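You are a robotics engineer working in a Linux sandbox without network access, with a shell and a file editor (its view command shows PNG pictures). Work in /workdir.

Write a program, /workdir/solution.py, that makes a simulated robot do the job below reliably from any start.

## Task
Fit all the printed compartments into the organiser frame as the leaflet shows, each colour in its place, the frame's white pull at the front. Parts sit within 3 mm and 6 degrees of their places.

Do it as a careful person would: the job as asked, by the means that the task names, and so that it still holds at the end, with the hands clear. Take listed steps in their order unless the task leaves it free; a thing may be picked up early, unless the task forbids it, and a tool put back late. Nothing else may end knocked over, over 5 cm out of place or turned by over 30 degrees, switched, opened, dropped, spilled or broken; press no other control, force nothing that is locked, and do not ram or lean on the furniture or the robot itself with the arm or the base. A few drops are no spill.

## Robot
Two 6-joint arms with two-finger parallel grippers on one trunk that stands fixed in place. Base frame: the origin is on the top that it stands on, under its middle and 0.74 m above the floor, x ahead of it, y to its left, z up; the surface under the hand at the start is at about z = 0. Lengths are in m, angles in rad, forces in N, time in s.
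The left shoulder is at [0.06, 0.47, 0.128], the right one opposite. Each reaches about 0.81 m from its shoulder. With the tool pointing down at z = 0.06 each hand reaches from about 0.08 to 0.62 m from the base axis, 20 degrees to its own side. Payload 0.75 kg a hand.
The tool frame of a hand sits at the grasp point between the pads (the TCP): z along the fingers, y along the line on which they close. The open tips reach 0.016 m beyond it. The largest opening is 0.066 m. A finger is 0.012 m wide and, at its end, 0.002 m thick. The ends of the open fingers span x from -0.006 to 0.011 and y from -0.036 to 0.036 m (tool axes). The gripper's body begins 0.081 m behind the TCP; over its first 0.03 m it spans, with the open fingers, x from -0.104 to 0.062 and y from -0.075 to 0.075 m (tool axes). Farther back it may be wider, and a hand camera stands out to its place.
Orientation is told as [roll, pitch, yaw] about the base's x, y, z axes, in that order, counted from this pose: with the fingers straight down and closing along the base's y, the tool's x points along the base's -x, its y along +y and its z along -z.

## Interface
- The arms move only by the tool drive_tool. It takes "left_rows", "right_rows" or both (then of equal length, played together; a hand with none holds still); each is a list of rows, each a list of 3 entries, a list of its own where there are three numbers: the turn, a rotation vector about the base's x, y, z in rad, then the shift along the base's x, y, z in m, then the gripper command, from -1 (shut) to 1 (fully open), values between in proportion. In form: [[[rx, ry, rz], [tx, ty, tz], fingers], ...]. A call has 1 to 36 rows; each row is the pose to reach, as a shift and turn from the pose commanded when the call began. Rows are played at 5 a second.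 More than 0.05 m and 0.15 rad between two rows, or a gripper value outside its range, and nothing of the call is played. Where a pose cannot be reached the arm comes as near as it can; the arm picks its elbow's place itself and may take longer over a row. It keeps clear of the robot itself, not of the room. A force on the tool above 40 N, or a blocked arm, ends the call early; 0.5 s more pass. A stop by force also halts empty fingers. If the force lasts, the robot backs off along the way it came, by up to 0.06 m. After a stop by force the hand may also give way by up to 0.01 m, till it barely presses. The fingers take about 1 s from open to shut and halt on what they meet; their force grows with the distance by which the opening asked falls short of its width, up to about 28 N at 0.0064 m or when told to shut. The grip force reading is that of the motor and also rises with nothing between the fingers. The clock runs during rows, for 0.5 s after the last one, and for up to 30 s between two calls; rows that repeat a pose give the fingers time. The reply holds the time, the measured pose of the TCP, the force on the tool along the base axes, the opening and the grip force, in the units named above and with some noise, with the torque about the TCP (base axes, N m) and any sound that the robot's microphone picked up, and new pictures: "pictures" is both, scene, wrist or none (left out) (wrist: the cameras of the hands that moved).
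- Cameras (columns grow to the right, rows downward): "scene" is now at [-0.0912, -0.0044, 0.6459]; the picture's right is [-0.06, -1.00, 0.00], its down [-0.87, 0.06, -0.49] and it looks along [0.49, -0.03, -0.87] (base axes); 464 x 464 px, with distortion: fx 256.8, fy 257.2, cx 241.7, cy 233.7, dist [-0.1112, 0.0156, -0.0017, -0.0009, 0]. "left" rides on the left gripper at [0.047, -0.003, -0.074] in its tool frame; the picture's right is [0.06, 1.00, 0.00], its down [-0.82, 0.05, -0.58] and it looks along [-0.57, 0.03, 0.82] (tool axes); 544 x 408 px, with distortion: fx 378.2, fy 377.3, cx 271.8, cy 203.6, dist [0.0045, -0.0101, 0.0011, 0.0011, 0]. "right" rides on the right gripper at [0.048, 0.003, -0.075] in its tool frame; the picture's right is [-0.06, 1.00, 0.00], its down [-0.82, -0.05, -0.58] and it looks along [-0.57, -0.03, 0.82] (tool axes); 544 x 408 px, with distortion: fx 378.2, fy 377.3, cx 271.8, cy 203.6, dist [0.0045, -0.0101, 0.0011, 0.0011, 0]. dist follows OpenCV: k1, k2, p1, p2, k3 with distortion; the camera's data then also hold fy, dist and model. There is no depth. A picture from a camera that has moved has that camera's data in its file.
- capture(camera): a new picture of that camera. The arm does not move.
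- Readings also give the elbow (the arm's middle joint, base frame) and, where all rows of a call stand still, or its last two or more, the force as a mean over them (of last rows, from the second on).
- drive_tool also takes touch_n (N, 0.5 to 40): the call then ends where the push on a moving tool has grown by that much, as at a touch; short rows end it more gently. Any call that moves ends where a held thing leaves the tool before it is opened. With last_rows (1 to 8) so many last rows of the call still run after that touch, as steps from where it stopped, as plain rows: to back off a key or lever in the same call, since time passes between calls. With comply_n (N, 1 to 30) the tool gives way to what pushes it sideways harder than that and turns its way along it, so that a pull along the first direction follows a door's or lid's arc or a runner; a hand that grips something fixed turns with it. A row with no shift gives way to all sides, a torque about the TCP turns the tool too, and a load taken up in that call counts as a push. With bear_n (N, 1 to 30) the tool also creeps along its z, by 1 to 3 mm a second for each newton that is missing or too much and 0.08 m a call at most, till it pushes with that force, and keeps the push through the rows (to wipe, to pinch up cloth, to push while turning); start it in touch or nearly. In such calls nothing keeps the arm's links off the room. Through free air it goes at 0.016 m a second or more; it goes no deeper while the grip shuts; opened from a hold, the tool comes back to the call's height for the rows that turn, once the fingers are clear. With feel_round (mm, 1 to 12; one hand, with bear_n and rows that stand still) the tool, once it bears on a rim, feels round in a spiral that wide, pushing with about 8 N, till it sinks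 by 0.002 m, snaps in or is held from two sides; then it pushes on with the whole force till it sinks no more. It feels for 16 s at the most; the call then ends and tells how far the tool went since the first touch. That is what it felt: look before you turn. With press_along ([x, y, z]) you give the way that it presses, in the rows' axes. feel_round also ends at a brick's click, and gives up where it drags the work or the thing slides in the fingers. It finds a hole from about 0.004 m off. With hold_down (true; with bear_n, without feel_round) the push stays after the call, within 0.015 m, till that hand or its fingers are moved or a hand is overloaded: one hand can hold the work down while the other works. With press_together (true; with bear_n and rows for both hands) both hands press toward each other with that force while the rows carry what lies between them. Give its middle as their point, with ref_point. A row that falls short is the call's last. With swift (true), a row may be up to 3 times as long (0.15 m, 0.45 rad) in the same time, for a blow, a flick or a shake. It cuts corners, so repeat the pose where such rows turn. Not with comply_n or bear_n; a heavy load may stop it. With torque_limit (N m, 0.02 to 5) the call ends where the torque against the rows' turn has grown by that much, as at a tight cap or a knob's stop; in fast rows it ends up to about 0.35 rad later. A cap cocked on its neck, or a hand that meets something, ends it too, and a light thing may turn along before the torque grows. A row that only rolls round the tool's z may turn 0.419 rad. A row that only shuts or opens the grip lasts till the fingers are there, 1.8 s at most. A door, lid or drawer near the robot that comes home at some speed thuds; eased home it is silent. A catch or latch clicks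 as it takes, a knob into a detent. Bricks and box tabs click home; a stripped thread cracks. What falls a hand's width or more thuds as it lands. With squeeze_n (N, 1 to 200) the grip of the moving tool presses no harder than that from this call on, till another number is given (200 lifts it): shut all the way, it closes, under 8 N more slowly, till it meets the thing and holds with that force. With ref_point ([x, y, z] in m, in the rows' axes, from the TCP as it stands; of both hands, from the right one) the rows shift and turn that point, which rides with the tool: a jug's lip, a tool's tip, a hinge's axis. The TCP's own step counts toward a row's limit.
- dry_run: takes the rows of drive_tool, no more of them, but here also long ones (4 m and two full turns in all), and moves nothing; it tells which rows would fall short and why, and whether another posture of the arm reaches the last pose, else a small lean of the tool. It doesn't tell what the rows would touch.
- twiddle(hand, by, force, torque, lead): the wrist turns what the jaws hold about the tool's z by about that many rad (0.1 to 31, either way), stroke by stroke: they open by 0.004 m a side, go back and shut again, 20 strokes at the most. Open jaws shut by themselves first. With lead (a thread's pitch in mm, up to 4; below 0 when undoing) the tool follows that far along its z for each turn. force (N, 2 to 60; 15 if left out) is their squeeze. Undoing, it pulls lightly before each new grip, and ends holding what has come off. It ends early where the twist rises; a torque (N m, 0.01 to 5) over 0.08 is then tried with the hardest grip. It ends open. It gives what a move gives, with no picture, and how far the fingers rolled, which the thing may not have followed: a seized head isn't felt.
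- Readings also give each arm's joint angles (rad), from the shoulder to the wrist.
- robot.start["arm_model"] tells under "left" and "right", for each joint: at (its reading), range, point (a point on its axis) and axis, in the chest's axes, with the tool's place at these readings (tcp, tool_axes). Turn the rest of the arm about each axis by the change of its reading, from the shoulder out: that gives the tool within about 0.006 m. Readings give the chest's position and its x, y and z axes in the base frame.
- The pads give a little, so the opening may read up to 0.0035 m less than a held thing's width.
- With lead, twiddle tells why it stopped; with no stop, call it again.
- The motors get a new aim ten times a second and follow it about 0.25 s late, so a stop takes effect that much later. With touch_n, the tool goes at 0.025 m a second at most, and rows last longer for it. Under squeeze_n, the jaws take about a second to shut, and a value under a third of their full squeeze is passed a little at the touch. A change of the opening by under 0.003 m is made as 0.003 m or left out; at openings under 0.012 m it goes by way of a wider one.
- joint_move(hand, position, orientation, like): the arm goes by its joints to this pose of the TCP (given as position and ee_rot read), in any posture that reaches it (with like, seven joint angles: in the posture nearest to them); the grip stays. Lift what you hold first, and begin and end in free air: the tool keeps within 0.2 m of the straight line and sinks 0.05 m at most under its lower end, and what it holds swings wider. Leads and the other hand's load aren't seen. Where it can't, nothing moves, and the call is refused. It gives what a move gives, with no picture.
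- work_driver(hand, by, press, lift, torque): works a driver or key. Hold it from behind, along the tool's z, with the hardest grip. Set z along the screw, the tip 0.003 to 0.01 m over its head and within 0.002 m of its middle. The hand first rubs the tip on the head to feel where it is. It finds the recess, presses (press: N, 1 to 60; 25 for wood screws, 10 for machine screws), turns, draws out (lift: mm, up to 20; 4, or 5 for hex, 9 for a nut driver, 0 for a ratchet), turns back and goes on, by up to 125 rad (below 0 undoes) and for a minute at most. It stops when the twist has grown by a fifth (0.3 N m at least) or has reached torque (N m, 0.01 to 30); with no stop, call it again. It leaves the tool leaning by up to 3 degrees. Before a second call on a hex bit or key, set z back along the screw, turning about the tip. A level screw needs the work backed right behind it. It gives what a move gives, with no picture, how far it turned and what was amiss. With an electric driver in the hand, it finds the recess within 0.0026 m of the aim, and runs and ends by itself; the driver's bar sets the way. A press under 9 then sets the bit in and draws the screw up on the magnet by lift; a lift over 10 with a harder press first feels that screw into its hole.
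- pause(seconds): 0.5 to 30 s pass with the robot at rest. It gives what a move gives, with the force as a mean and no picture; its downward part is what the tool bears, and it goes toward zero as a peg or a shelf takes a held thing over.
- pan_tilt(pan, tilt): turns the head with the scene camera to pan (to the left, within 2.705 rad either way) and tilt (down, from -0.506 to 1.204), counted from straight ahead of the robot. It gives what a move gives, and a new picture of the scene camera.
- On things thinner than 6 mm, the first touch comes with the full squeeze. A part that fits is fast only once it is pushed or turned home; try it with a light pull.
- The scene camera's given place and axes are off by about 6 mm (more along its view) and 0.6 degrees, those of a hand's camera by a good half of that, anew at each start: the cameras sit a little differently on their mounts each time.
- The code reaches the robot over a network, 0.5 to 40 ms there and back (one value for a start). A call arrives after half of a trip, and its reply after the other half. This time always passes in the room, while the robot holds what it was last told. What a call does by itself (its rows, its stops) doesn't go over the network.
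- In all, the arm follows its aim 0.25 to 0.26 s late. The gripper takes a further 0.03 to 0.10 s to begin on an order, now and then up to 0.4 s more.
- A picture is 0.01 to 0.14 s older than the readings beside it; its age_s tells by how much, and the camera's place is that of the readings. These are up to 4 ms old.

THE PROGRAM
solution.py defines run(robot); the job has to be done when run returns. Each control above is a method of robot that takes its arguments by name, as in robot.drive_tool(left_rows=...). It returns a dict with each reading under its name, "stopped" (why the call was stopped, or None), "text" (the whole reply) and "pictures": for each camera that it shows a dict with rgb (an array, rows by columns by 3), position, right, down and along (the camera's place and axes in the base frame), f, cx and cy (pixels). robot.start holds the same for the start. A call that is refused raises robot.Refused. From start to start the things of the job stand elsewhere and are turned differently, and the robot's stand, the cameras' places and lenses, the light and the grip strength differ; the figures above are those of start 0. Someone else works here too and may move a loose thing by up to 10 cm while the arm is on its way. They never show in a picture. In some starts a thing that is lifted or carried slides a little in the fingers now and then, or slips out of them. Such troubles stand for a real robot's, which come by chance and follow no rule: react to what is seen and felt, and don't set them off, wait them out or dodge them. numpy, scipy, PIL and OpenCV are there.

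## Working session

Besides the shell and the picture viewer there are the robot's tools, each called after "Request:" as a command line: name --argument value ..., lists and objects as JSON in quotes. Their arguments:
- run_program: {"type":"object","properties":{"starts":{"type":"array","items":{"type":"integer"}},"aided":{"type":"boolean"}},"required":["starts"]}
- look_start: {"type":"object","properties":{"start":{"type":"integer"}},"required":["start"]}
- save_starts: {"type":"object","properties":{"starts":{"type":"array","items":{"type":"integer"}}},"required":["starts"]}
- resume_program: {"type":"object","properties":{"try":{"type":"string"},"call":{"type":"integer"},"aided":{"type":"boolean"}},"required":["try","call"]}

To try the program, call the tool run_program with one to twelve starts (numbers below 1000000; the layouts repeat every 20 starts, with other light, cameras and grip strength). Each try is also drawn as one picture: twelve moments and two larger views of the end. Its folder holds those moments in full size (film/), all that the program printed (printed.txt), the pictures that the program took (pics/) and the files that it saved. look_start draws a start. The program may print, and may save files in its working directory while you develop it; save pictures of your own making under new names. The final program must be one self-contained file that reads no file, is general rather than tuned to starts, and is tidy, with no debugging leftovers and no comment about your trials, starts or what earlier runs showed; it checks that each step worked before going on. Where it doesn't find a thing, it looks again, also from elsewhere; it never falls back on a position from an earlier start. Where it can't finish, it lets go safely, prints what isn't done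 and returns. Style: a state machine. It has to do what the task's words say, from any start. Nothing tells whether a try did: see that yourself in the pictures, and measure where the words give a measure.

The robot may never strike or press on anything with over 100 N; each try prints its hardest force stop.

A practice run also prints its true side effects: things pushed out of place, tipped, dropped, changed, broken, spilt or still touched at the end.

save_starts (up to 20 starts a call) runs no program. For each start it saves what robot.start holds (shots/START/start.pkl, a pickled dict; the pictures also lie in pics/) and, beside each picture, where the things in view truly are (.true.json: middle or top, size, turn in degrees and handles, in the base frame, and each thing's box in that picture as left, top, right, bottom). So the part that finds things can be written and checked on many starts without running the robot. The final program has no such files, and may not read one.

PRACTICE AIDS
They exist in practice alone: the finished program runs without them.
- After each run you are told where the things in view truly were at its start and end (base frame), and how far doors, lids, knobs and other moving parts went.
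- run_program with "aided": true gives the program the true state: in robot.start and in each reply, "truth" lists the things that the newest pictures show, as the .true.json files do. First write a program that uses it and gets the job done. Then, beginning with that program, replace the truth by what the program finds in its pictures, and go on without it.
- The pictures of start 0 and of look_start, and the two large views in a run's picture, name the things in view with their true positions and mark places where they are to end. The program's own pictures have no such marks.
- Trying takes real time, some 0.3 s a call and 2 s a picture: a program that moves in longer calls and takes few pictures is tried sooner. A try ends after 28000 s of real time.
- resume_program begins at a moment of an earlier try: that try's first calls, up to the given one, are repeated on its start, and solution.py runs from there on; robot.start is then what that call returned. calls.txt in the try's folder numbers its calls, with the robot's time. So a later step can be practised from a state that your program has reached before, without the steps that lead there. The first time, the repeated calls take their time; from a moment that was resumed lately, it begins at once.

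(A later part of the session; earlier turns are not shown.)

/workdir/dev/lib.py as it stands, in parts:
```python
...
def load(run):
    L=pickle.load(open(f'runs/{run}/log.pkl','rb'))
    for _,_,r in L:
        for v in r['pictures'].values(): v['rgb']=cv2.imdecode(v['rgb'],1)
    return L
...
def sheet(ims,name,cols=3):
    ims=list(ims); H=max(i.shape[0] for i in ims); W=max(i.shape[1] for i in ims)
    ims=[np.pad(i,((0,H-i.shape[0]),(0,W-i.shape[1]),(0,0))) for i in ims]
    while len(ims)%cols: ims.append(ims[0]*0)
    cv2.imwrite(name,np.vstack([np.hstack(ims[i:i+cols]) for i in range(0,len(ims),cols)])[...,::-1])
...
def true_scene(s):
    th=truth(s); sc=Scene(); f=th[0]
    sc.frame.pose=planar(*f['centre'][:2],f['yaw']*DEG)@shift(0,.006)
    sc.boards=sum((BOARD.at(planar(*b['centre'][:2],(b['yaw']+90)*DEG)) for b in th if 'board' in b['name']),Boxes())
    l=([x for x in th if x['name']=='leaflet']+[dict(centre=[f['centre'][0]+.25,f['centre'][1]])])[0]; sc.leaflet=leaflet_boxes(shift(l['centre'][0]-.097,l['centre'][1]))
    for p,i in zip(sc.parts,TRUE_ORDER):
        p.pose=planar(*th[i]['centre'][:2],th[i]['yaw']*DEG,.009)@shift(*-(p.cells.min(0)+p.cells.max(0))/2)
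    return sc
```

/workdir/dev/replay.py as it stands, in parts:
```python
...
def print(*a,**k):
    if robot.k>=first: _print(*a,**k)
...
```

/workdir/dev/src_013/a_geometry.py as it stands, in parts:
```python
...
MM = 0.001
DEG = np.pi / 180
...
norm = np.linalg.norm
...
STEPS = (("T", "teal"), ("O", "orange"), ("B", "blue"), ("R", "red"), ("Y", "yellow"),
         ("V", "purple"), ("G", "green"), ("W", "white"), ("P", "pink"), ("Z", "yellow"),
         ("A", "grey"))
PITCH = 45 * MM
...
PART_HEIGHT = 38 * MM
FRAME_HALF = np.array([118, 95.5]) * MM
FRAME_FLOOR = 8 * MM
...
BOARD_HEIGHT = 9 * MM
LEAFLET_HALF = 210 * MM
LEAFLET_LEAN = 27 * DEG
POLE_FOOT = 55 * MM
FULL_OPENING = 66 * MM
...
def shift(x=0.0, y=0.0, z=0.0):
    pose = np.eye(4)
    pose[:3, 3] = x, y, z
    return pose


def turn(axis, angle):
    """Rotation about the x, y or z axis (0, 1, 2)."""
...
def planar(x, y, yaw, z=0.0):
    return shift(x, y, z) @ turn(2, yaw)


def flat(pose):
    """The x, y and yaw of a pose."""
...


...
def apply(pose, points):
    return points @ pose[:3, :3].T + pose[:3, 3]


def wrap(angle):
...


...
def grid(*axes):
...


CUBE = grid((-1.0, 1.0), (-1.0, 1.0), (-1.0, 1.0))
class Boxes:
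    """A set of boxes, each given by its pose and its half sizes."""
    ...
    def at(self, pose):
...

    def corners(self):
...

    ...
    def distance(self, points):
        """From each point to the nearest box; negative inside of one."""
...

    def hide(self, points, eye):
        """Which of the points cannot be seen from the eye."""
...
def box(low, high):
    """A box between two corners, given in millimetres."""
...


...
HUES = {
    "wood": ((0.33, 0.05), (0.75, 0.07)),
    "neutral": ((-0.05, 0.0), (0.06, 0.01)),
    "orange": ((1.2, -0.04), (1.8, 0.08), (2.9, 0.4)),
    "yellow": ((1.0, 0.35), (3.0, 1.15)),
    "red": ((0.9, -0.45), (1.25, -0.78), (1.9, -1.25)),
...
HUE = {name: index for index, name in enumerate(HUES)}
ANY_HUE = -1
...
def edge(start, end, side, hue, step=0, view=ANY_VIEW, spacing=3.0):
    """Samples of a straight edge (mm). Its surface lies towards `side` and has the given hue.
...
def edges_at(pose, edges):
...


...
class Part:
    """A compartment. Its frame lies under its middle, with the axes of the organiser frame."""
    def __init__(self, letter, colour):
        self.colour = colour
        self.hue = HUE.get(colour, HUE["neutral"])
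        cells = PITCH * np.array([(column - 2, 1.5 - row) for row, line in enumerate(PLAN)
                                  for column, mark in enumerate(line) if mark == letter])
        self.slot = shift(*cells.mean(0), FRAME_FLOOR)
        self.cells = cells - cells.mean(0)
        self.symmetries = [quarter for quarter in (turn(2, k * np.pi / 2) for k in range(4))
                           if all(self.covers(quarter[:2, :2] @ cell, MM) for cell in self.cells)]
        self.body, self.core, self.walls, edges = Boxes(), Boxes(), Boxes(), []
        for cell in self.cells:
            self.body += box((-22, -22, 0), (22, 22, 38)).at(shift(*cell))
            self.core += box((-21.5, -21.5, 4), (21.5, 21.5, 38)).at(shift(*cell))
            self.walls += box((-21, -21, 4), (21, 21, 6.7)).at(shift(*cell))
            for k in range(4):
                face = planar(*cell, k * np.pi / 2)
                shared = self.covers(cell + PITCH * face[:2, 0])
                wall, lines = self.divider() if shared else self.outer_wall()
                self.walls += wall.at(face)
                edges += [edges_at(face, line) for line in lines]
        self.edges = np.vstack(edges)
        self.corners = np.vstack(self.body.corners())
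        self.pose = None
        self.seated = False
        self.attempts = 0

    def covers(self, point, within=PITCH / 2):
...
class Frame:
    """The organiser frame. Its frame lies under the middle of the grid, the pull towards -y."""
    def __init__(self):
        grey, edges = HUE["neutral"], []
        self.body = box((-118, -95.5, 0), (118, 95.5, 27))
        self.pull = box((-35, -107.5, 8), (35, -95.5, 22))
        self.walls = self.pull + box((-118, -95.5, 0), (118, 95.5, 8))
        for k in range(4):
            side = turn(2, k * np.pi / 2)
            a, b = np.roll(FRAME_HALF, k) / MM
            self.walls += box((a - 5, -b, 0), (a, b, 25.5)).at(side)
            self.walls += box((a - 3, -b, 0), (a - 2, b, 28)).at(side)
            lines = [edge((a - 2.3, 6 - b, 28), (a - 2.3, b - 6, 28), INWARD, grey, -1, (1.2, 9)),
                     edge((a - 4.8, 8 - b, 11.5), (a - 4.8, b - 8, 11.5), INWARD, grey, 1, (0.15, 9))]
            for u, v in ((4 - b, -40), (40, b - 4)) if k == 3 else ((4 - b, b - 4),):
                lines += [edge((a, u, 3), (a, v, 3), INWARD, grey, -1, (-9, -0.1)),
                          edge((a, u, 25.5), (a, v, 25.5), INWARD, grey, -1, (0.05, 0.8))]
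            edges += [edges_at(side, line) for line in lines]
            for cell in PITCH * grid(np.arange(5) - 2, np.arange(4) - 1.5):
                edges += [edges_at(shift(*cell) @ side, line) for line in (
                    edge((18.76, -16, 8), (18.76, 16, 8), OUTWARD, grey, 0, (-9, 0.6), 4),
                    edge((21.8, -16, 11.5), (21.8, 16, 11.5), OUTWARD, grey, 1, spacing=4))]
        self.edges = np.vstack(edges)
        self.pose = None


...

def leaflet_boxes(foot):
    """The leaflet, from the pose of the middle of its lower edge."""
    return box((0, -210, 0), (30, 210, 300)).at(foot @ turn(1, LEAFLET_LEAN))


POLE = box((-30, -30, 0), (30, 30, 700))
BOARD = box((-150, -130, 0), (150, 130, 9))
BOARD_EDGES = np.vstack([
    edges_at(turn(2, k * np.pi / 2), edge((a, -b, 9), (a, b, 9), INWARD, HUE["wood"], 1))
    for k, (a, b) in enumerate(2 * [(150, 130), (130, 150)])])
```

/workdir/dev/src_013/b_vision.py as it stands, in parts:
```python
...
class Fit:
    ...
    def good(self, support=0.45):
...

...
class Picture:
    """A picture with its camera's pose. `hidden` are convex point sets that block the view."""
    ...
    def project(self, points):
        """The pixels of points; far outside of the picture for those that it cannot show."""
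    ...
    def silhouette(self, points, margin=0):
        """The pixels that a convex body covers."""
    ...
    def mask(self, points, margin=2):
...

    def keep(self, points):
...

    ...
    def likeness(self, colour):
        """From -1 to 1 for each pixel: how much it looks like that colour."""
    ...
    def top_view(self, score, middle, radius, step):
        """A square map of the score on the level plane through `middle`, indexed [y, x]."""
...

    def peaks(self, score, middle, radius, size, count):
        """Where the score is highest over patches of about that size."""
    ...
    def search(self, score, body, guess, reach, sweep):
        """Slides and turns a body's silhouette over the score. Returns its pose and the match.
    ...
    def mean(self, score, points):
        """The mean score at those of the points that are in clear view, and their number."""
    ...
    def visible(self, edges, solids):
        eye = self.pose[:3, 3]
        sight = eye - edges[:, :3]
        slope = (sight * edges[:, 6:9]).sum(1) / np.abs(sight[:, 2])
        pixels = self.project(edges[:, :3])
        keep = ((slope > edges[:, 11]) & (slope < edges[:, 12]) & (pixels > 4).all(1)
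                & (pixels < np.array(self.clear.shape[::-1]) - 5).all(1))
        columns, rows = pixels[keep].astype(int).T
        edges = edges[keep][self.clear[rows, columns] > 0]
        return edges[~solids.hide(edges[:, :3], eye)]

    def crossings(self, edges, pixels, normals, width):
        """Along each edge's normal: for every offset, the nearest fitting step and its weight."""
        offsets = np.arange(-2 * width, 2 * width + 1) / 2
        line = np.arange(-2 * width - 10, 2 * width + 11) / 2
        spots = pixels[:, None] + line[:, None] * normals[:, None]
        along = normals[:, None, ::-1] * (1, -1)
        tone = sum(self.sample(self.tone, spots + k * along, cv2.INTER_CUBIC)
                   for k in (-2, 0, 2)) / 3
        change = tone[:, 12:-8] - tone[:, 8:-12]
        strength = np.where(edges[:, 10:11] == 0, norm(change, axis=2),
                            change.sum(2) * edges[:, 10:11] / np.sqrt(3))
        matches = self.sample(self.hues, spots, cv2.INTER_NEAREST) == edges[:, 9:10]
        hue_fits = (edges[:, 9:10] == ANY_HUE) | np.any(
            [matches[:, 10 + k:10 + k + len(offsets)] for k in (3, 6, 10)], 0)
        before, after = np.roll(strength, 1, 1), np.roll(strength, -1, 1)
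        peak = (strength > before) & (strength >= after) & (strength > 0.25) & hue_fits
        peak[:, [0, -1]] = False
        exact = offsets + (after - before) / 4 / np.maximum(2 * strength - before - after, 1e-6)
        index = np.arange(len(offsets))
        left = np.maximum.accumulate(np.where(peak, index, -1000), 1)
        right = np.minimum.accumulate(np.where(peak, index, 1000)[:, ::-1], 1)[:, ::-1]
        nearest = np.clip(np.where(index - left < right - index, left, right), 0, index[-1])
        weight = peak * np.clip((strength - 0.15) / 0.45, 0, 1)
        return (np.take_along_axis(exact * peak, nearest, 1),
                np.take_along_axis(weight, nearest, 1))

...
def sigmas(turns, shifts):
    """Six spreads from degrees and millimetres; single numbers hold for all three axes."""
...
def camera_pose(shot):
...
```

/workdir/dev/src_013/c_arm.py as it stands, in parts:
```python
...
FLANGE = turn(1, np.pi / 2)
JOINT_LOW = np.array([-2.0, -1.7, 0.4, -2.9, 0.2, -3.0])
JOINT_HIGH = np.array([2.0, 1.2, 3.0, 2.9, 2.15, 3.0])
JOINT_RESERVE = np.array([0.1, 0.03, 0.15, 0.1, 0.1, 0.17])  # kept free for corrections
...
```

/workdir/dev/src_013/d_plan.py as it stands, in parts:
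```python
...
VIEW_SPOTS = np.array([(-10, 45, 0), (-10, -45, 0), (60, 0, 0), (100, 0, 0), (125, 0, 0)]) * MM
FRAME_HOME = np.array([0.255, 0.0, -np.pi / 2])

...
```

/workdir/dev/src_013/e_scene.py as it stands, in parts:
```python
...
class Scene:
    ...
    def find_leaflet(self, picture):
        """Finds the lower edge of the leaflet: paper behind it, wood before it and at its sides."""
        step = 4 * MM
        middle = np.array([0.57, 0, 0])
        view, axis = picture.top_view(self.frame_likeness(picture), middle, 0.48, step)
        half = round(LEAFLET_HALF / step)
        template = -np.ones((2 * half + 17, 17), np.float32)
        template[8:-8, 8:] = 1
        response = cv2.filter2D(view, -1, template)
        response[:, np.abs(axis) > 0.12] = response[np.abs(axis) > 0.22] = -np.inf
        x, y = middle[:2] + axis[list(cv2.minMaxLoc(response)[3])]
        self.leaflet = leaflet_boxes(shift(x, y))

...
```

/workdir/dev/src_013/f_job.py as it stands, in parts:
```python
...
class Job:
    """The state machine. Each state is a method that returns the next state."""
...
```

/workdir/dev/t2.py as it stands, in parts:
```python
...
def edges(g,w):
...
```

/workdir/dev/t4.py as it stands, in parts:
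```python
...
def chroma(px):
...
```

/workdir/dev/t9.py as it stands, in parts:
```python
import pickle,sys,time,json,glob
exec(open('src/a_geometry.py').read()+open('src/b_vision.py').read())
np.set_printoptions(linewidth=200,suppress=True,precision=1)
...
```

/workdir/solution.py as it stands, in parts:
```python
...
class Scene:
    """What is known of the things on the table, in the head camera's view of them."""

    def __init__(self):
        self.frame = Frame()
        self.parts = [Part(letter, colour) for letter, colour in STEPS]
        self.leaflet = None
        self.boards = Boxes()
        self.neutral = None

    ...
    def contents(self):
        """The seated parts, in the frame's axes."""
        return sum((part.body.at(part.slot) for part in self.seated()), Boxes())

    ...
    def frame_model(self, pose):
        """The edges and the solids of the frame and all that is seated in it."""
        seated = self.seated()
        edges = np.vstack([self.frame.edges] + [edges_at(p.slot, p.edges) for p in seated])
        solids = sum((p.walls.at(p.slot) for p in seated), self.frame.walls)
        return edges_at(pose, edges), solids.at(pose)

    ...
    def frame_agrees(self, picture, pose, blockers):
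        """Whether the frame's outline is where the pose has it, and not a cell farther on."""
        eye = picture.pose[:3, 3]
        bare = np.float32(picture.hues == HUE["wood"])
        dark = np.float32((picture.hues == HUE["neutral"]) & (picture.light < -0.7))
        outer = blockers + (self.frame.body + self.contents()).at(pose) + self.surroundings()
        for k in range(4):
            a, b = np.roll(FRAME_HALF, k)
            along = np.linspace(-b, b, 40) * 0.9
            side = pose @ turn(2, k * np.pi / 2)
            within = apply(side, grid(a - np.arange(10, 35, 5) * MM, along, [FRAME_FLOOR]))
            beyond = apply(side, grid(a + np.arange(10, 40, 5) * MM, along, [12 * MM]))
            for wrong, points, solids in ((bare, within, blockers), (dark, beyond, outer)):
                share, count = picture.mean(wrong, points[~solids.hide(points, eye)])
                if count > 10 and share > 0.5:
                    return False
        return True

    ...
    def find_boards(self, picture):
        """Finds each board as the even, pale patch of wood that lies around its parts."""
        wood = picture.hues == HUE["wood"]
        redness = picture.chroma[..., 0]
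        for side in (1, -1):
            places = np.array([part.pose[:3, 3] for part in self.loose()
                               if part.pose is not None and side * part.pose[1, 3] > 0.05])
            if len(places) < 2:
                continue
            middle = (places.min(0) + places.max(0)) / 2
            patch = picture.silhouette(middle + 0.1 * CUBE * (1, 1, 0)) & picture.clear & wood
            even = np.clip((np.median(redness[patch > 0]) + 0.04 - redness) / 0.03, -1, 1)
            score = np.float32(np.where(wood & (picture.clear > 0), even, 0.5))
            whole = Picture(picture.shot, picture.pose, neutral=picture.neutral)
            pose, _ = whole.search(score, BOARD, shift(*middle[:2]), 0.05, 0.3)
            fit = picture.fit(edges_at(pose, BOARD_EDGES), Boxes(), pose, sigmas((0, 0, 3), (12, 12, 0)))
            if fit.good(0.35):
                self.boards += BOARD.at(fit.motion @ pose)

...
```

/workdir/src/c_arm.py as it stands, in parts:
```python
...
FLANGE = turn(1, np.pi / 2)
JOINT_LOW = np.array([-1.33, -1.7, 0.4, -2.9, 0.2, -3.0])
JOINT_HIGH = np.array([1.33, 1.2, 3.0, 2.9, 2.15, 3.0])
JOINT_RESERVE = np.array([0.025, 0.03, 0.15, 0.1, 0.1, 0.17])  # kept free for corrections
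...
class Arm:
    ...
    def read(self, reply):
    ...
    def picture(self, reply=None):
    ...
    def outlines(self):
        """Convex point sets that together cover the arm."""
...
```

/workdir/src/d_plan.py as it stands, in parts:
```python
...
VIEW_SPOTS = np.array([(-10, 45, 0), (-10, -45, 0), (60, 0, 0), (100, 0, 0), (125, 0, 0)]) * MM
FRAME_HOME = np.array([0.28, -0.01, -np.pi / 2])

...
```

```bash
cd /workdir && python - <<'EOF'
def sub(p,*pairs):
    s=open(p).read()
    for a,b in zip(pairs[::2],pairs[1::2]):
        assert s.count(a)==1,(p,a,s.count(a)); s=s.replace(a,b)
    open(p,'w').write(s)
sub('src/a_geometry.py',
'''POLE = box((-30, -30, 0), (30, 30, 700))
''','''TABLE = box((-200, -1000, -50), (1000, 1000, 0))
POLE = box((-30, -30, 0), (30, 30, 700))
ARM_FEET = box((-50, 370, 0), (160, 570, 30)) + box((-50, -570, 0), (160, -370, 30))
''',
'"orange": ((1.2, -0.04), (1.8, 0.08), (2.9, 0.4)),','"orange": ((0.85, -0.14), (1.2, -0.04), (1.8, 0.08), (2.9, 0.4)),',
'''        self.pose = None
        self.seated = False
        self.attempts = 0
''','''        self.pose = None
        self.seated = False
        self.attempts = 0
''',
'''FRAME_HALF = np.array([118, 95.5]) * MM''','''FRAME_HALF = np.array([118, 95.5]) * MM''',
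'''LEAFLET_HALF = 210 * MM
LEAFLET_LEAN = 27 * DEG
''','''LEAFLET_HALF = 210 * MM
''',
'''def leaflet_boxes(foot):
    """The leaflet, from the pose of the middle of its lower edge."""
    return box((0, -210, 0), (30, 210, 300)).at(foot @ turn(1, LEAFLET_LEAN))


''','''LEAFLET = box((0, -210, 0), (30, 210, 300)).at(turn(1, 27 * DEG))  # from its lower edge
''')
sub('src/b_vision.py',
'''        slope = (sight * edges[:, 6:9]).sum(1) / np.abs(sight[:, 2])
''','''        upward = np.cross(edges[:, 3:6], edges[:, 6:9])
        slope = (sight * edges[:, 6:9]).sum(1) / np.abs((sight * upward).sum(1))
''',
'''        line = np.arange(-2 * width - 10, 2 * width + 11) / 2
''','''        line = np.arange(-2 * width - 20, 2 * width + 21) / 2
''',
'''        change = tone[:, 12:-8] - tone[:, 8:-12]
''','''        change = tone[:, 22:-18] - tone[:, 18:-22]
''',
'''        hue_fits = (edges[:, 9:10] == ANY_HUE) | np.any(
            [matches[:, 10 + k:10 + k + len(offsets)] for k in (3, 6, 10)], 0)
''','''        within, beyond = (np.any([matches[:, 20 + k:20 + k + len(offsets)] for k in ks], 0)
                          for ks in ((3, 6, 10, 15, 20), (-4, -8)))
        hue_fits = (edges[:, 9:10] == ANY_HUE) | within | (beyond & (edges[:, 10:11] == 1))
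''')
EOF
sed -i 's/leaflet_boxes(shift(l\[.centre.\]\[0\]-.097,l\[.centre.\]\[1\]))/LEAFLET.at(shift(l["centre"][0]-.097,l["centre"][1]))/' dev/lib.py
sed -i 's/leaflet_boxes(shift(x, y))/LEAFLET.at(shift(x, y))/' src/e_scene.py
sed -i 's/FRAME_HOME = np.array(\[0.28, -0.01,/FRAME_HOME = np.array([0.255, 0.0,/; ' src/d_plan.py; sed -i 's/\[-1.33, -1.7/[-2.0, -1.7/; s/\[1.33, 1.2/[2.0, 1.2/' src/c_arm.py
python dev/replay.py 013_start15 31 30 16 | cut -c1-120 | grep -v '^\['; for s in 0 13; do python dev/replay.py 013_start$s 200 "" 0 | awk '/ fit /{k=$3; n[k]++; t[k]+=$6; if(!(k in m)||$6<m[k])m[k]=$6} /diverged|^end/{print} END{for(k in n)print k,n[k],t[k]/n[k],m[k]}'; done
sed -i 's/FRAME_HOME = np.array(\[0.255, 0.0,/FRAME_HOME = np.array([0.28, -0.01,/; ' src/d_plan.py; sed -i 's/\[-2.0, -1.7/[-1.33, -1.7/; s/\[2.0, 1.2/[1.33, 1.2/' src/c_arm.py
```

```text
   [16] search 0.77 [-1.7 -9.5  1. ]
   [16] fit sight_frame n2308 sup 0.81 cnt 958 [ 1.2 -1.2 -1.5 -5.   0.4  0.7] spread 0.05 0.08
   [16] fit sight_frame n2308 sup 0.81 cnt 958 [ 0.  0. -0. -0.  0. -0.] spread 0.05 0.08
   [16] fit sight_frame n2308 sup 0.81 cnt 958 [ 0.  0. -0. -0.  0.  0.] spread 0.05 0.08
   [16] fit fit_frame n2308 sup 0.81 cnt 958 [-0. -0. -0. -0.  0.  0.] spread 0.05 0.14
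   [17] search 0.77 [-9.5 16.7 -2. ]
   [17] fit fit_part n308 sup 0.88 cnt 193 [ 0.1  0.3 -0.2 -7.2  0.4  7.1] spread 0.60 0.25
   [18] fit fit_part n308 sup 0.97 cnt 153 [ 0.2 -0.2  0.   0.4  1.1  1.1] spread 0.44 0.15
   [21] fit fit_part n308 sup 0.95 cnt 133 [0.1 0.1 0.1 0.2 0.4 0.1] spread 0.30 0.10
   [21] fit fit_frame n2308 sup 0.83 cnt 147 [-0.   0.2 -0.1 -1.3  1.7 -0.7] spread 0.23 0.68
   [22] fit fit_part n308 sup 0.95 cnt 133 [-0. -0. -0. -0.  0.  0.] spread 0.30 0.10
   [22] fit fit_frame n2308 sup 0.83 cnt 160 [-0.1 -0.   0.1 -0.   0.1  0.3] spread 0.14 0.42
   [24] fit fit_part n308 sup 0.93 cnt 130 [ 0.1  0.1  0.   0.  -0.  -0.1] spread 0.30 0.10
   [24] fit fit_frame n2308 sup 0.74 cnt 174 [-0.1  0.1  0.1 -0.5  0.3 -0.1] spread 0.19 0.19
   [26] fit fit_part n308 sup 0.96 cnt 150 [-0.2 -0.3 -0.1 -0.6  0.3 -0.5] spread 0.57 0.24
   [26] fit fit_frame n2308 sup 0.83 cnt 386 [ 0.2 -0.  -0.1  0.3 -0.4 -0.2] spread 0.10 0.18
   [28] search 0.81 [ 3.   4.7 -2. ]
   [28] fit sight_frame n2616 sup 0.72 cnt 887 [-0.3 -0.   1.5  0.9 -0.9  0.4] spread 0.06 0.08
   [28] fit sight_frame n2616 sup 0.72 cnt 889 [ 0. -0.  0.  0.  0. -0.] spread 0.06 0.08
   [28] fit sight_frame n2616 sup 0.72 cnt 889 [-0.  0. -0. -0. -0.  0.] spread 0.06 0.08
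   [28] fit fit_frame n2616 sup 0.72 cnt 887 [ 0.  0. -0. -0. -0.  0.] spread 0.06 0.16
   [30] search 0.82 [-2.  -5.2  0. ]
   [30] fit fit_part n308 sup 0.88 cnt 184 [ 0.7  0.1 -0.6  1.3 -0.2 -0.3] spread 0.32 0.17
diverged at 31: drive_tool vs drive_tool
diverged at 64: drive_tool vs drive_tool
calibrate 2 0.845 0.78
sight_frame 9 0.751111 0.72
fit_frame 22 0.753182 0.69
fit_part 25 0.9032 0.66
find_boards 2 0.72 0.64
update 2 0.595 0.58
diverged at 6: pan_tilt vs drive_tool
calibrate 2 0.915 0.91
find_boards 2 0.89 0.83
update 1 0.61 0.61
```

View /workdir/dev/a.png

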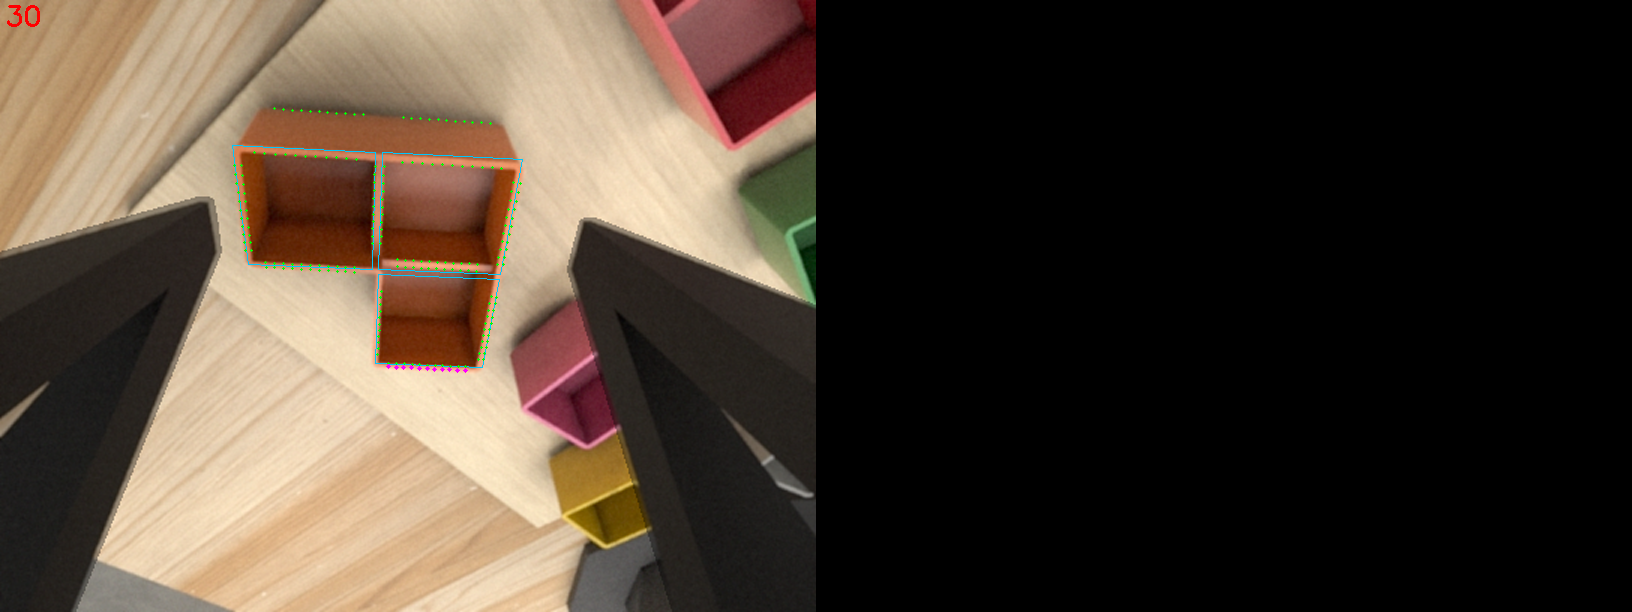

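```bash
cd /workdir && cat > src/e_scene.py <<'EOF'


# ------------------------------------------------------------------------------------- scene

WORK_MIDDLE = np.array([0.35, 0.0, 0.02])
WORK_RADIUS = 0.62


class Scene:
    """What is known of the things on the table, in the head camera's view of them."""

    def __init__(self):
        self.frame = Frame()
        self.parts = [Part(letter, colour) for letter, colour in STEPS]
        self.leaflet = None
        self.ends = None  # the y of the table's right and left end
        self.boards = {}
        self.neutral = None

    def seated(self):
        return [part for part in self.parts if part.seated]

    def loose(self):
        return [part for part in self.parts if not part.seated]

    def contents(self):
        """The seated parts, in the frame's axes."""
        return sum((part.body.at(part.slot) for part in self.seated()), Boxes())

    def tray(self):
        """The frame's walls and floor with the seated parts, in the frame's axes."""
        return self.frame.walls + self.contents()

    def fixtures(self):
        """What the hands have to keep clear of, besides the things of the job."""
        right, left = self.ends / MM
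        return (self.leaflet + POLE + ARM_FEET + box((-200, left, 0), (1000, 2000, 1000))
                + box((-200, -2000, 0), (1000, right, 1000)))

    def board_boxes(self):
        return sum((BOARD.at(pose) for pose in self.boards.values()), Boxes())

    def others(self, but=None):
        """The loose parts whose places are known."""
        return [part for part in self.loose() if part is not but and part.pose is not None]

    def surroundings(self, but=None):
        """All that stands on the table and is not fitted into the frame."""
        return sum((part.body.at(part.pose) for part in self.others(but)),
                   self.fixtures() + self.board_boxes())

    def level_at(self, place):
        """The height of the surface at a place."""
        floors = self.board_boxes() + self.frame.body.at(self.frame.pose)
        on_table = len(self.boards) == 2 and floors.distance(np.r_[place[:2], MM][None])[0] > 0
        return 0.0 if on_table else BOARD_HEIGHT

    def frame_model(self, pose):
        """The edges and the solids of the frame and all that is seated in it."""
        seated = self.seated()
        edges = np.vstack([self.frame.edges] + [edges_at(p.slot, p.edges) for p in seated])
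        solids = sum((p.walls.at(p.slot) for p in seated), self.frame.walls)
        return edges_at(pose, edges), solids.at(pose)

    @staticmethod
    def frame_likeness(picture):
        return np.where(picture.hues == HUE["wood"], -1, 1).astype(np.float32)

    def part_likeness(self, picture, part, frame):
        """How much each pixel looks like a part, leaving out what is alike in the frame."""
        def covered(boxes):
            return sum(map(picture.silhouette, boxes.at(frame).corners()), picture.clear * 0) > 0

        seated = self.seated()
        alike = covered(sum((p.body.at(p.slot) for p in seated if p.hue == part.hue), Boxes()))
        if part.hue == HUE["neutral"]:
            alike |= covered(self.frame.halo) & ~covered(
                sum((p.core.at(p.slot) for p in seated if p.hue != part.hue), Boxes()))
        score = picture.likeness(part.colour)
        return np.where(alike, np.minimum(score, 0), score)

    def frame_agrees(self, picture, pose, blockers):
        """Whether the frame's outline is where the pose has it, and not a cell farther on."""
        eye = picture.pose[:3, 3]
        bare = np.float32(picture.hues == HUE["wood"])
        dark = np.float32((picture.hues == HUE["neutral"]) & (picture.light < -0.7))
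        outer = blockers + (self.frame.body + self.contents()).at(pose) + self.surroundings()
        for k in range(4):
            a, b = np.roll(FRAME_HALF, k)
            along = np.linspace(-b, b, 40) * 0.9
            side = pose @ turn(2, k * np.pi / 2)
            within = apply(side, grid(a - np.arange(10, 35, 5) * MM, along, [FRAME_FLOOR]))
            beyond = apply(side, grid(a + np.arange(10, 40, 5) * MM, along, [12 * MM]))
            for wrong, points, solids in ((bare, within, blockers), (dark, beyond, outer)):
                share, count = picture.mean(wrong, points[~solids.hide(points, eye)])
                if count > 10 and share > 0.5:
                    return False
        return True

    def find_fixtures(self, picture):
        """Finds the leaflet's lower edge, with wood before and beside it, and the table's ends."""
        step = 4 * MM
        middle = np.array([0.57, 0, 0])
        view, axis = picture.top_view(self.frame_likeness(picture), middle, 0.8, step)
        half = round(LEAFLET_HALF / step)
        template = -np.ones((2 * half + 17, 17), np.float32)
        template[8:-8, 8:] = 1
        response = cv2.filter2D(view, -1, template)
        response[:, np.abs(axis) > 0.12] = response[np.abs(axis) > 0.22] = -np.inf
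        self.leaflet = LEAFLET.at(shift(*middle[:2] + axis[list(cv2.minMaxLoc(response)[3])]))
        off_table = axis[view[:, (axis > -0.37) & (axis < 0.05)].mean(1) > 0.1]
        self.ends = np.array([off_table[off_table < -0.5].max(initial=-0.8),
                              off_table[off_table > 0.5].min(initial=0.8)])

    def find_frame(self, picture):
        """Finds the frame, with its pull told by the white. Tells whether it did."""
        score = self.frame_likeness(picture)
        body = self.frame.body + self.contents()
        dark = np.where(picture.light < -0.6, score, -1)
        found = [picture.search(score, body, shift(*seed), 0.1, np.pi / 2)
                 for seed in picture.peaks(dark, WORK_MIDDLE, 0.22, 0.15, 2)]
        pose, match = max(found, key=lambda pair: pair[1], default=(None, 0))
        if match < 0.55:
            return False
        choices = pose, pose @ turn(2, np.pi)
        if self.seated():
            pose = max(choices, key=lambda choice: choice[:3, 0] @ self.frame.pose[:3, 0])
        else:
            white = np.float32(np.where(picture.hues == HUE["wood"], 0.3, 1) * np.exp(picture.light))
            lines = [grid(np.arange(-25, 26, 5), [y], [22]) * MM for y in range(-110, -97, 3)]
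            pulls = [max(picture.mean(white, apply(choice, line))[0] for line in lines)
                     for choice in choices]
            if max(pulls) < 1.25 * min(pulls):
                return False
            pose = choices[np.argmax(pulls)]
        fit = picture.fit(*self.frame_model(pose), pose, sigmas((0, 0, 1.5), (5, 5, 0)))
        self.frame.pose = fit.motion @ pose
        return True

    def find_parts(self, picture, wanted):
        """Finds the wanted ones among the loose parts. Returns those that it did not find."""
        missing = []
        for part in sorted(self.loose(), key=lambda p: (p in wanted, p.hue == HUE["neutral"])):
            if part in wanted:
                score = self.part_likeness(picture, part, self.frame.pose)
                found = [picture.search(score, part.core, shift(*seed, self.level_at(seed)), 0.04,
                                        np.pi / len(part.symmetries))
                         for seed in picture.peaks(score, WORK_MIDDLE, WORK_RADIUS, PITCH, 4)]
                pose, match = max(found, key=lambda pair: pair[1], default=(None, 0))
                if match < 0.35:
                    missing.append(part)
                    continue
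                part.pose = pose
            if part.pose is not None:
                for points in part.body.at(part.pose).corners():
                    picture.mask(points, 0)
        twins = [part for part in wanted if part.colour == "yellow" and part not in missing]
        if len(twins) == 2 and twins[0].pose[1, 3] < twins[1].pose[1, 3]:
            twins[0].pose, twins[1].pose = twins[1].pose, twins[0].pose
        return missing

    def find_boards(self, picture):
        """Finds each board as the even, pale patch of wood that lies around its parts."""
        wood = (picture.hues == HUE["wood"]) & (picture.clear > 0)
        redness = picture.chroma[..., 0]
        for side in {1, -1} - set(self.boards):
            places = [part.pose[:3, 3] for part in self.others() if side * part.pose[1, 3] > 0.05]
            if len(places) < 3:
                continue
            middle = np.median(places, 0)
            patch = wood & (picture.silhouette(middle + 0.08 * CUBE * (1, 1, 0)) > 0)
            even = np.clip((np.median(redness[patch]) + 0.04 - redness) / 0.03, -1, 1)
            whole = Picture(picture.shot, picture.pose, neutral=picture.neutral)
            pose, _ = whole.search(np.float32(np.where(wood, even, 0.5)), BOARD, shift(*middle[:2]),
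                                   0.07, 0.3)
            fit = picture.fit(edges_at(pose, BOARD_EDGES), Boxes(), pose,
                              sigmas((0, 0, 3), (12, 12, 0)))
            self.boards[side] = fit.motion @ pose if fit.good(0.35) else pose

    def update(self, picture, wanted):
        """Takes in a picture of the head camera. Returns the wanted things that it lacks."""
        self.neutral = picture.neutral
        if self.leaflet is None:
            self.find_fixtures(picture)
        for points in (self.leaflet + ARM_FEET).corners():
            picture.mask(points, 0)
        sides = np.clip(self.ends + (0.05, -0.05), -WORK_RADIUS, WORK_RADIUS)
        picture.keep(grid(np.linspace(0.07, 0.62, 5), np.linspace(*sides, 9), (0, 0.04)))
        if self.frame in wanted and not self.find_frame(picture):
            return wanted
        missing = self.find_parts(picture, [thing for thing in wanted if thing is not self.frame])
        if not missing:
            self.find_boards(picture)
        return missing
EOF
python - <<'EOF'
exec(open('/dev/stdin').read()) if 0 else None
def sub(p,*pairs):
    s=open(p).read()
    for a,b in zip(pairs[::2],pairs[1::2]):
        assert s.count(a)==1,(p,a,s.count(a)); s=s.replace(a,b)
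    open(p,'w').write(s)
open('dev/sub.py','w').write('''def sub(p,*pairs):
    p='src/'+p+'.py'; s=open(p).read()
    for a,b in zip(pairs[::2],pairs[1::2]):
        assert s.count(a)==1,(p,a,s.count(a)); s=s.replace(a,b)
    open(p,'w').write(s)
''')
sub('src/a_geometry.py','''        self.pull = box((-35, -107.5, 8), (35, -95.5, 22))
''','''        self.pull = box((-35, -107.5, 8), (35, -95.5, 22))
        self.halo = box((-123, -100, 0), (123, 100, 28)) + box((-42, -114, 8), (42, -95, 22))
''')
s=open('dev/lib.py').read()
s=s.replace("sc.boards=sum((BOARD.at(planar(*b['centre'][:2],(b['yaw']+90)*DEG)) for b in th if 'board' in b['name']),Boxes())","sc.boards={np.sign(b['centre'][1]):planar(*b['centre'][:2],(b['yaw']+90)*DEG) for b in th if 'board' in b['name']}; sc.ends=f['centre'][1]+np.array([-.69,.69])")
open('dev/lib.py','w').write(s)
EOF
cat > dev/t10.py <<'EOF'
# scene test: first parked head picture of each run against the truth
exec(open('dev/lib.py').read())
ims=[]
for run in sorted(sum((glob.glob('runs/'+a) for a in sys.argv[1].split(',')),[])):
    s=int(run.split('start')[1]); L=pickle.load(open(run+'/log.pkl','rb'))
    k=[i for i,e in enumerate(L) if e[0]=='pan_tilt'][0]; rep=L[k][2]; sh=rep['pictures']['scene']; sh['rgb']=cv2.imdecode(sh['rgb'],1)
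    st=L[0][2]; job=Job(types.SimpleNamespace(start=st))
    for a in job.arms: a.read(rep)
    p=Picture(sh,camera_pose(sh),[x for a in job.arms for x in a.outlines()]); sc=job.scene; t=time.time()
    miss=sc.update(p,[sc.frame]+sc.parts); tr=true_scene(s)
    if miss: print(run,'missing',[getattr(m,'colour','frame') for m in miss])
    if sc.frame.pose is None: continue
    d=[(a.pose-b.pose)[:2,3] for a,b in zip(sc.parts,tr.parts) if a.pose is not None]; m=np.median(d,0)
    ya=[min(abs(wrap(flat(a.pose@q)[2]-flat(b.pose)[2])) for q in a.symmetries) for a,b in zip(sc.parts,tr.parts) if a.pose is not None]
    bo=[np.r_[(sc.boards[k]-tr.boards[k])[:2,3]-m]/MM for k in sc.boards]
    print(run[5:],'parts %.0f mm %.0f deg'%(norm(d-m,axis=1).max()/MM,max(ya)/DEG),'frame %.0f %.1f'%(norm((sc.frame.pose-tr.frame.pose)[:2,3]-m)/MM,wrap(flat(sc.frame.pose)[2]-flat(tr.frame.pose)[2])/DEG),'boards',np.round(norm(bo,axis=1)) if bo else None,'ends',np.round((sc.ends-tr.ends)/MM),'%.1fs'%(time.time()-t))
    im=(sh['rgb']*(.5+.5*p.clear[...,None])).astype('u1')
    for P in (sc.board_boxes()+sc.frame.body.at(sc.frame.pose)).corners(): cv2.polylines(im,[np.round(p.project(P[[1,3,7,5]])).astype('i4')],True,(0,200,255),1)
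    if len(sys.argv)>2 and str(s) in sys.argv[2].split(','): ims.append(im)
if ims: sheet(ims,'dev/a.png',3)
EOF
python dev/t10.py '012*,013*' 12,13,10
```

```text
012_start18 parts 4 mm 10 deg frame 1 -0.2 boards [1. 2.] ends [-110.  110.] 2.8s
012_start2 parts 6 mm 17 deg frame 2 0.2 boards [1. 3.] ends [27. 23.] 2.8s
012_start3 parts 10 mm 10 deg frame 3 -0.1 boards [3. 6.] ends [-56.  -8.] 2.7s
012_start4 parts 11 mm 10 deg frame 5 -0.3 boards [2. 9.] ends [17. 29.] 3.0s
013_start0 parts 8 mm 14 deg frame 4 0.3 boards [1. 6.] ends [-65. -41.] 2.5s
013_start10 parts 9 mm 11 deg frame 2 0.6 boards [4. 7.] ends [-29.   3.] 2.2s
013_start11 parts 11 mm 15 deg frame 1 0.6 boards [1. 2.] ends [43. 23.] 2.2s
013_start12 parts 10 mm 12 deg frame 2 0.0 boards [1. 1.] ends [23. 23.] 2.3s
runs/013_start13 missing ['red']
013_start13 parts 4 mm 11 deg frame 1 -0.3 boards None ends [ 6. 74.] 2.2s
013_start14 parts 4 mm 14 deg frame 2 0.4 boards [2. 2.] ends [15. 79.] 2.1s
013_start15 parts 10 mm 12 deg frame 4 0.4 boards [2. 8.] ends [15. 39.] 2.2s
013_start5 parts 4 mm 12 deg frame 1 -0.2 boards [1. 2.] ends [  5. -11.] 2.6s
013_start6 parts 14 mm 7 deg frame 5 0.8 boards [ 5. 10.] ends [-130.   90.] 2.6s
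013_start7 parts 3 mm 9 deg frame 2 -0.3 boards [2. 1.] ends [-45.  -5.] 2.5s
013_start8 parts 4 mm 13 deg frame 1 0.2 boards [0. 1.] ends [18. 78.] 2.4s
013_start9 parts 12 mm 11 deg frame 4 0.3 boards [5. 8.] ends [-102.    2.] 3.4s
```

View /workdir/dev/a.png

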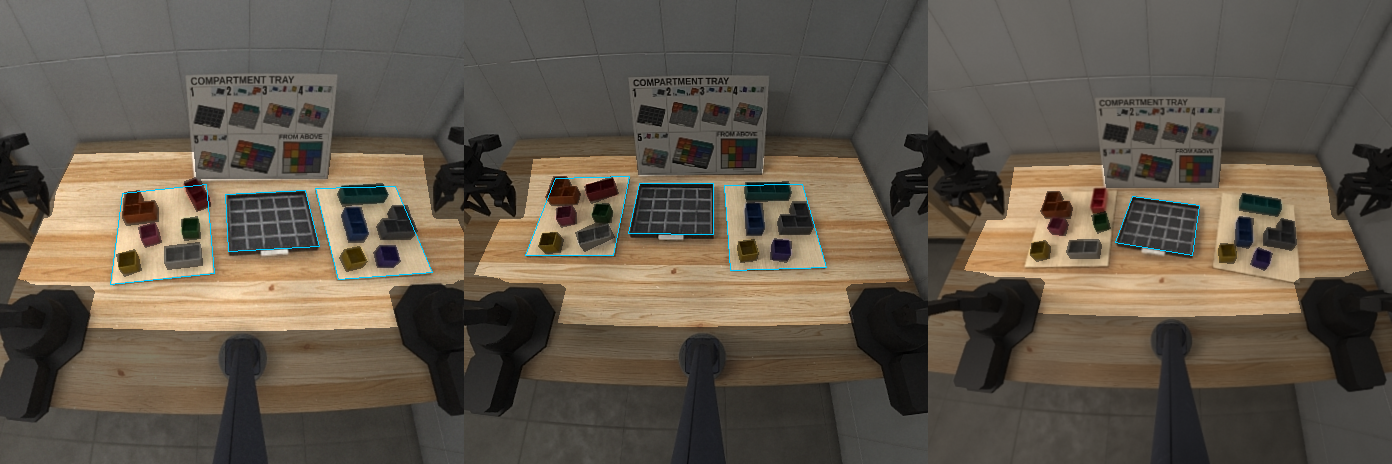

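```bash
cd /workdir && cat > dev/t15.py <<'EOF'
exec(open('dev/lib.py').read())
np.set_printoptions(precision=2)
res={}; im=np.full((700,1100,3),255,'u1'); cols=dict(red=(220,0,0),orange=(255,140,0),pink=(255,100,200),yellow=(180,180,0),purple=(120,0,200),blue=(0,0,255),teal=(0,160,160),green=(0,180,0),white=(150,150,150),grey=(0,0,0))
px=lambda c: tuple(int(v) for v in (400+c[0]*200,350-c[1]*200))
for run in sorted(sum((glob.glob('runs/'+a) for a in sys.argv[1].split(',')),[])):
    s=int(run.split('start')[1]); L=pickle.load(open(run+'/log.pkl','rb'))
    k=[i for i,e in enumerate(L) if e[0]=='pan_tilt'][0]; rep=L[k][2]; sh=rep['pictures']['scene']; sh['rgb']=cv2.imdecode(sh['rgb'],1)
    job=Job(types.SimpleNamespace(start=L[0][2]))
    for a in job.arms: a.read(rep)
    p=Picture(sh,camera_pose(sh),[x for a in job.arms for x in a.outlines()]); sc=job.scene; sc.find_fixtures(p)
    tr=true_scene(s); out=[]
    for q in tr.parts:
        pose,m=p.search(p.likeness(q.colour),q.core,q.pose,.025,0.05); out.append(m)
        M=sum(p.silhouette(c) for c in q.core.at(pose).corners())>0; M=cv2.erode(M.astype('u1'),np.ones((3,3),'u1'))>0
        C=(p.chroma-p.neutral)[M]
        for c in C[::12]: cv2.circle(im,px(c),1,cols[q.colour],-1)
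        if q.colour=='red': r=np.median(C,0)
    print(run[5:],np.array(out),p.neutral,r)
for n,l in HUES.items(): cv2.polylines(im,[np.array([px(c) for c in l])],False,(0,0,0),2)
cv2.imwrite('dev/a.png',im[...,::-1])
EOF
python dev/t15.py '012*,013*'
```

```text
012_start18 [0.67 0.83 0.65 0.5  0.76 0.66 0.66 0.65 0.77 0.77 0.69] [-0.02  0.  ] [ 1.14 -0.61]
012_start2 [0.66 0.85 0.63 0.54 0.77 0.68 0.58 0.62 0.67 0.77 0.66] [ 0.1 -0. ] [ 1.11 -0.52]
012_start3 [0.67 0.86 0.64 0.63 0.81 0.68 0.65 0.62 0.75 0.82 0.68] [-0.07 -0.  ] [ 1.17 -0.68]
012_start4 [0.63 0.84 0.65 0.52 0.84 0.59 0.64 0.56 0.73 0.7  0.64] [-0.16 -0.  ] [ 1.15 -0.64]
013_start0 [0.59 0.76 0.66 0.48 0.75 0.61 0.58 0.67 0.74 0.71 0.66] [0.13 0.  ] [ 1.15 -0.61]
013_start10 [0.67 0.77 0.69 0.55 0.72 0.67 0.61 0.69 0.78 0.79 0.75] [ 0. -0.] [ 1.15 -0.68]
013_start11 [0.59 0.81 0.53 0.47 0.73 0.64 0.62 0.43 0.67 0.73 0.61] [-0.01  0.02] [ 1.12 -0.53]
013_start12 [0.68 0.85 0.66 0.62 0.79 0.7  0.65 0.42 0.68 0.76 0.64] [ 0. -0.] [ 1.15 -0.53]
013_start13 [0.61 0.77 0.6  0.31 0.68 0.65 0.6  0.55 0.65 0.72 0.71] [ 0.04 -0.  ] [ 1.11 -0.57]
013_start14 [0.61 0.74 0.6  0.45 0.68 0.59 0.54 0.58 0.7  0.68 0.66] [-0.12  0.01] [ 1.1  -0.61]
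013_start15 [0.69 0.84 0.66 0.42 0.75 0.62 0.62 0.61 0.71 0.72 0.65] [ 0.05 -0.01] [ 1.11 -0.59]
013_start5 [0.65 0.8  0.68 0.57 0.73 0.69 0.64 0.63 0.79 0.78 0.66] [-0.04  0.01] [ 1.18 -0.66]
013_start6 [0.79 0.89 0.75 0.6  0.84 0.77 0.74 0.65 0.84 0.86 0.7 ] [0.03 0.  ] [ 1.21 -0.68]
013_start7 [0.69 0.77 0.69 0.58 0.74 0.7  0.66 0.65 0.76 0.77 0.72] [-0.09  0.05] [ 1.15 -0.55]
013_start8 [0.66 0.82 0.65 0.51 0.76 0.7  0.65 0.56 0.77 0.78 0.68] [-0.09 -0.02] [ 1.15 -0.64]
013_start9 [0.73 0.82 0.7  0.59 0.81 0.71 0.69 0.7  0.78 0.78 0.7 ] [-0.02  0.  ] [ 1.16 -0.69]
```

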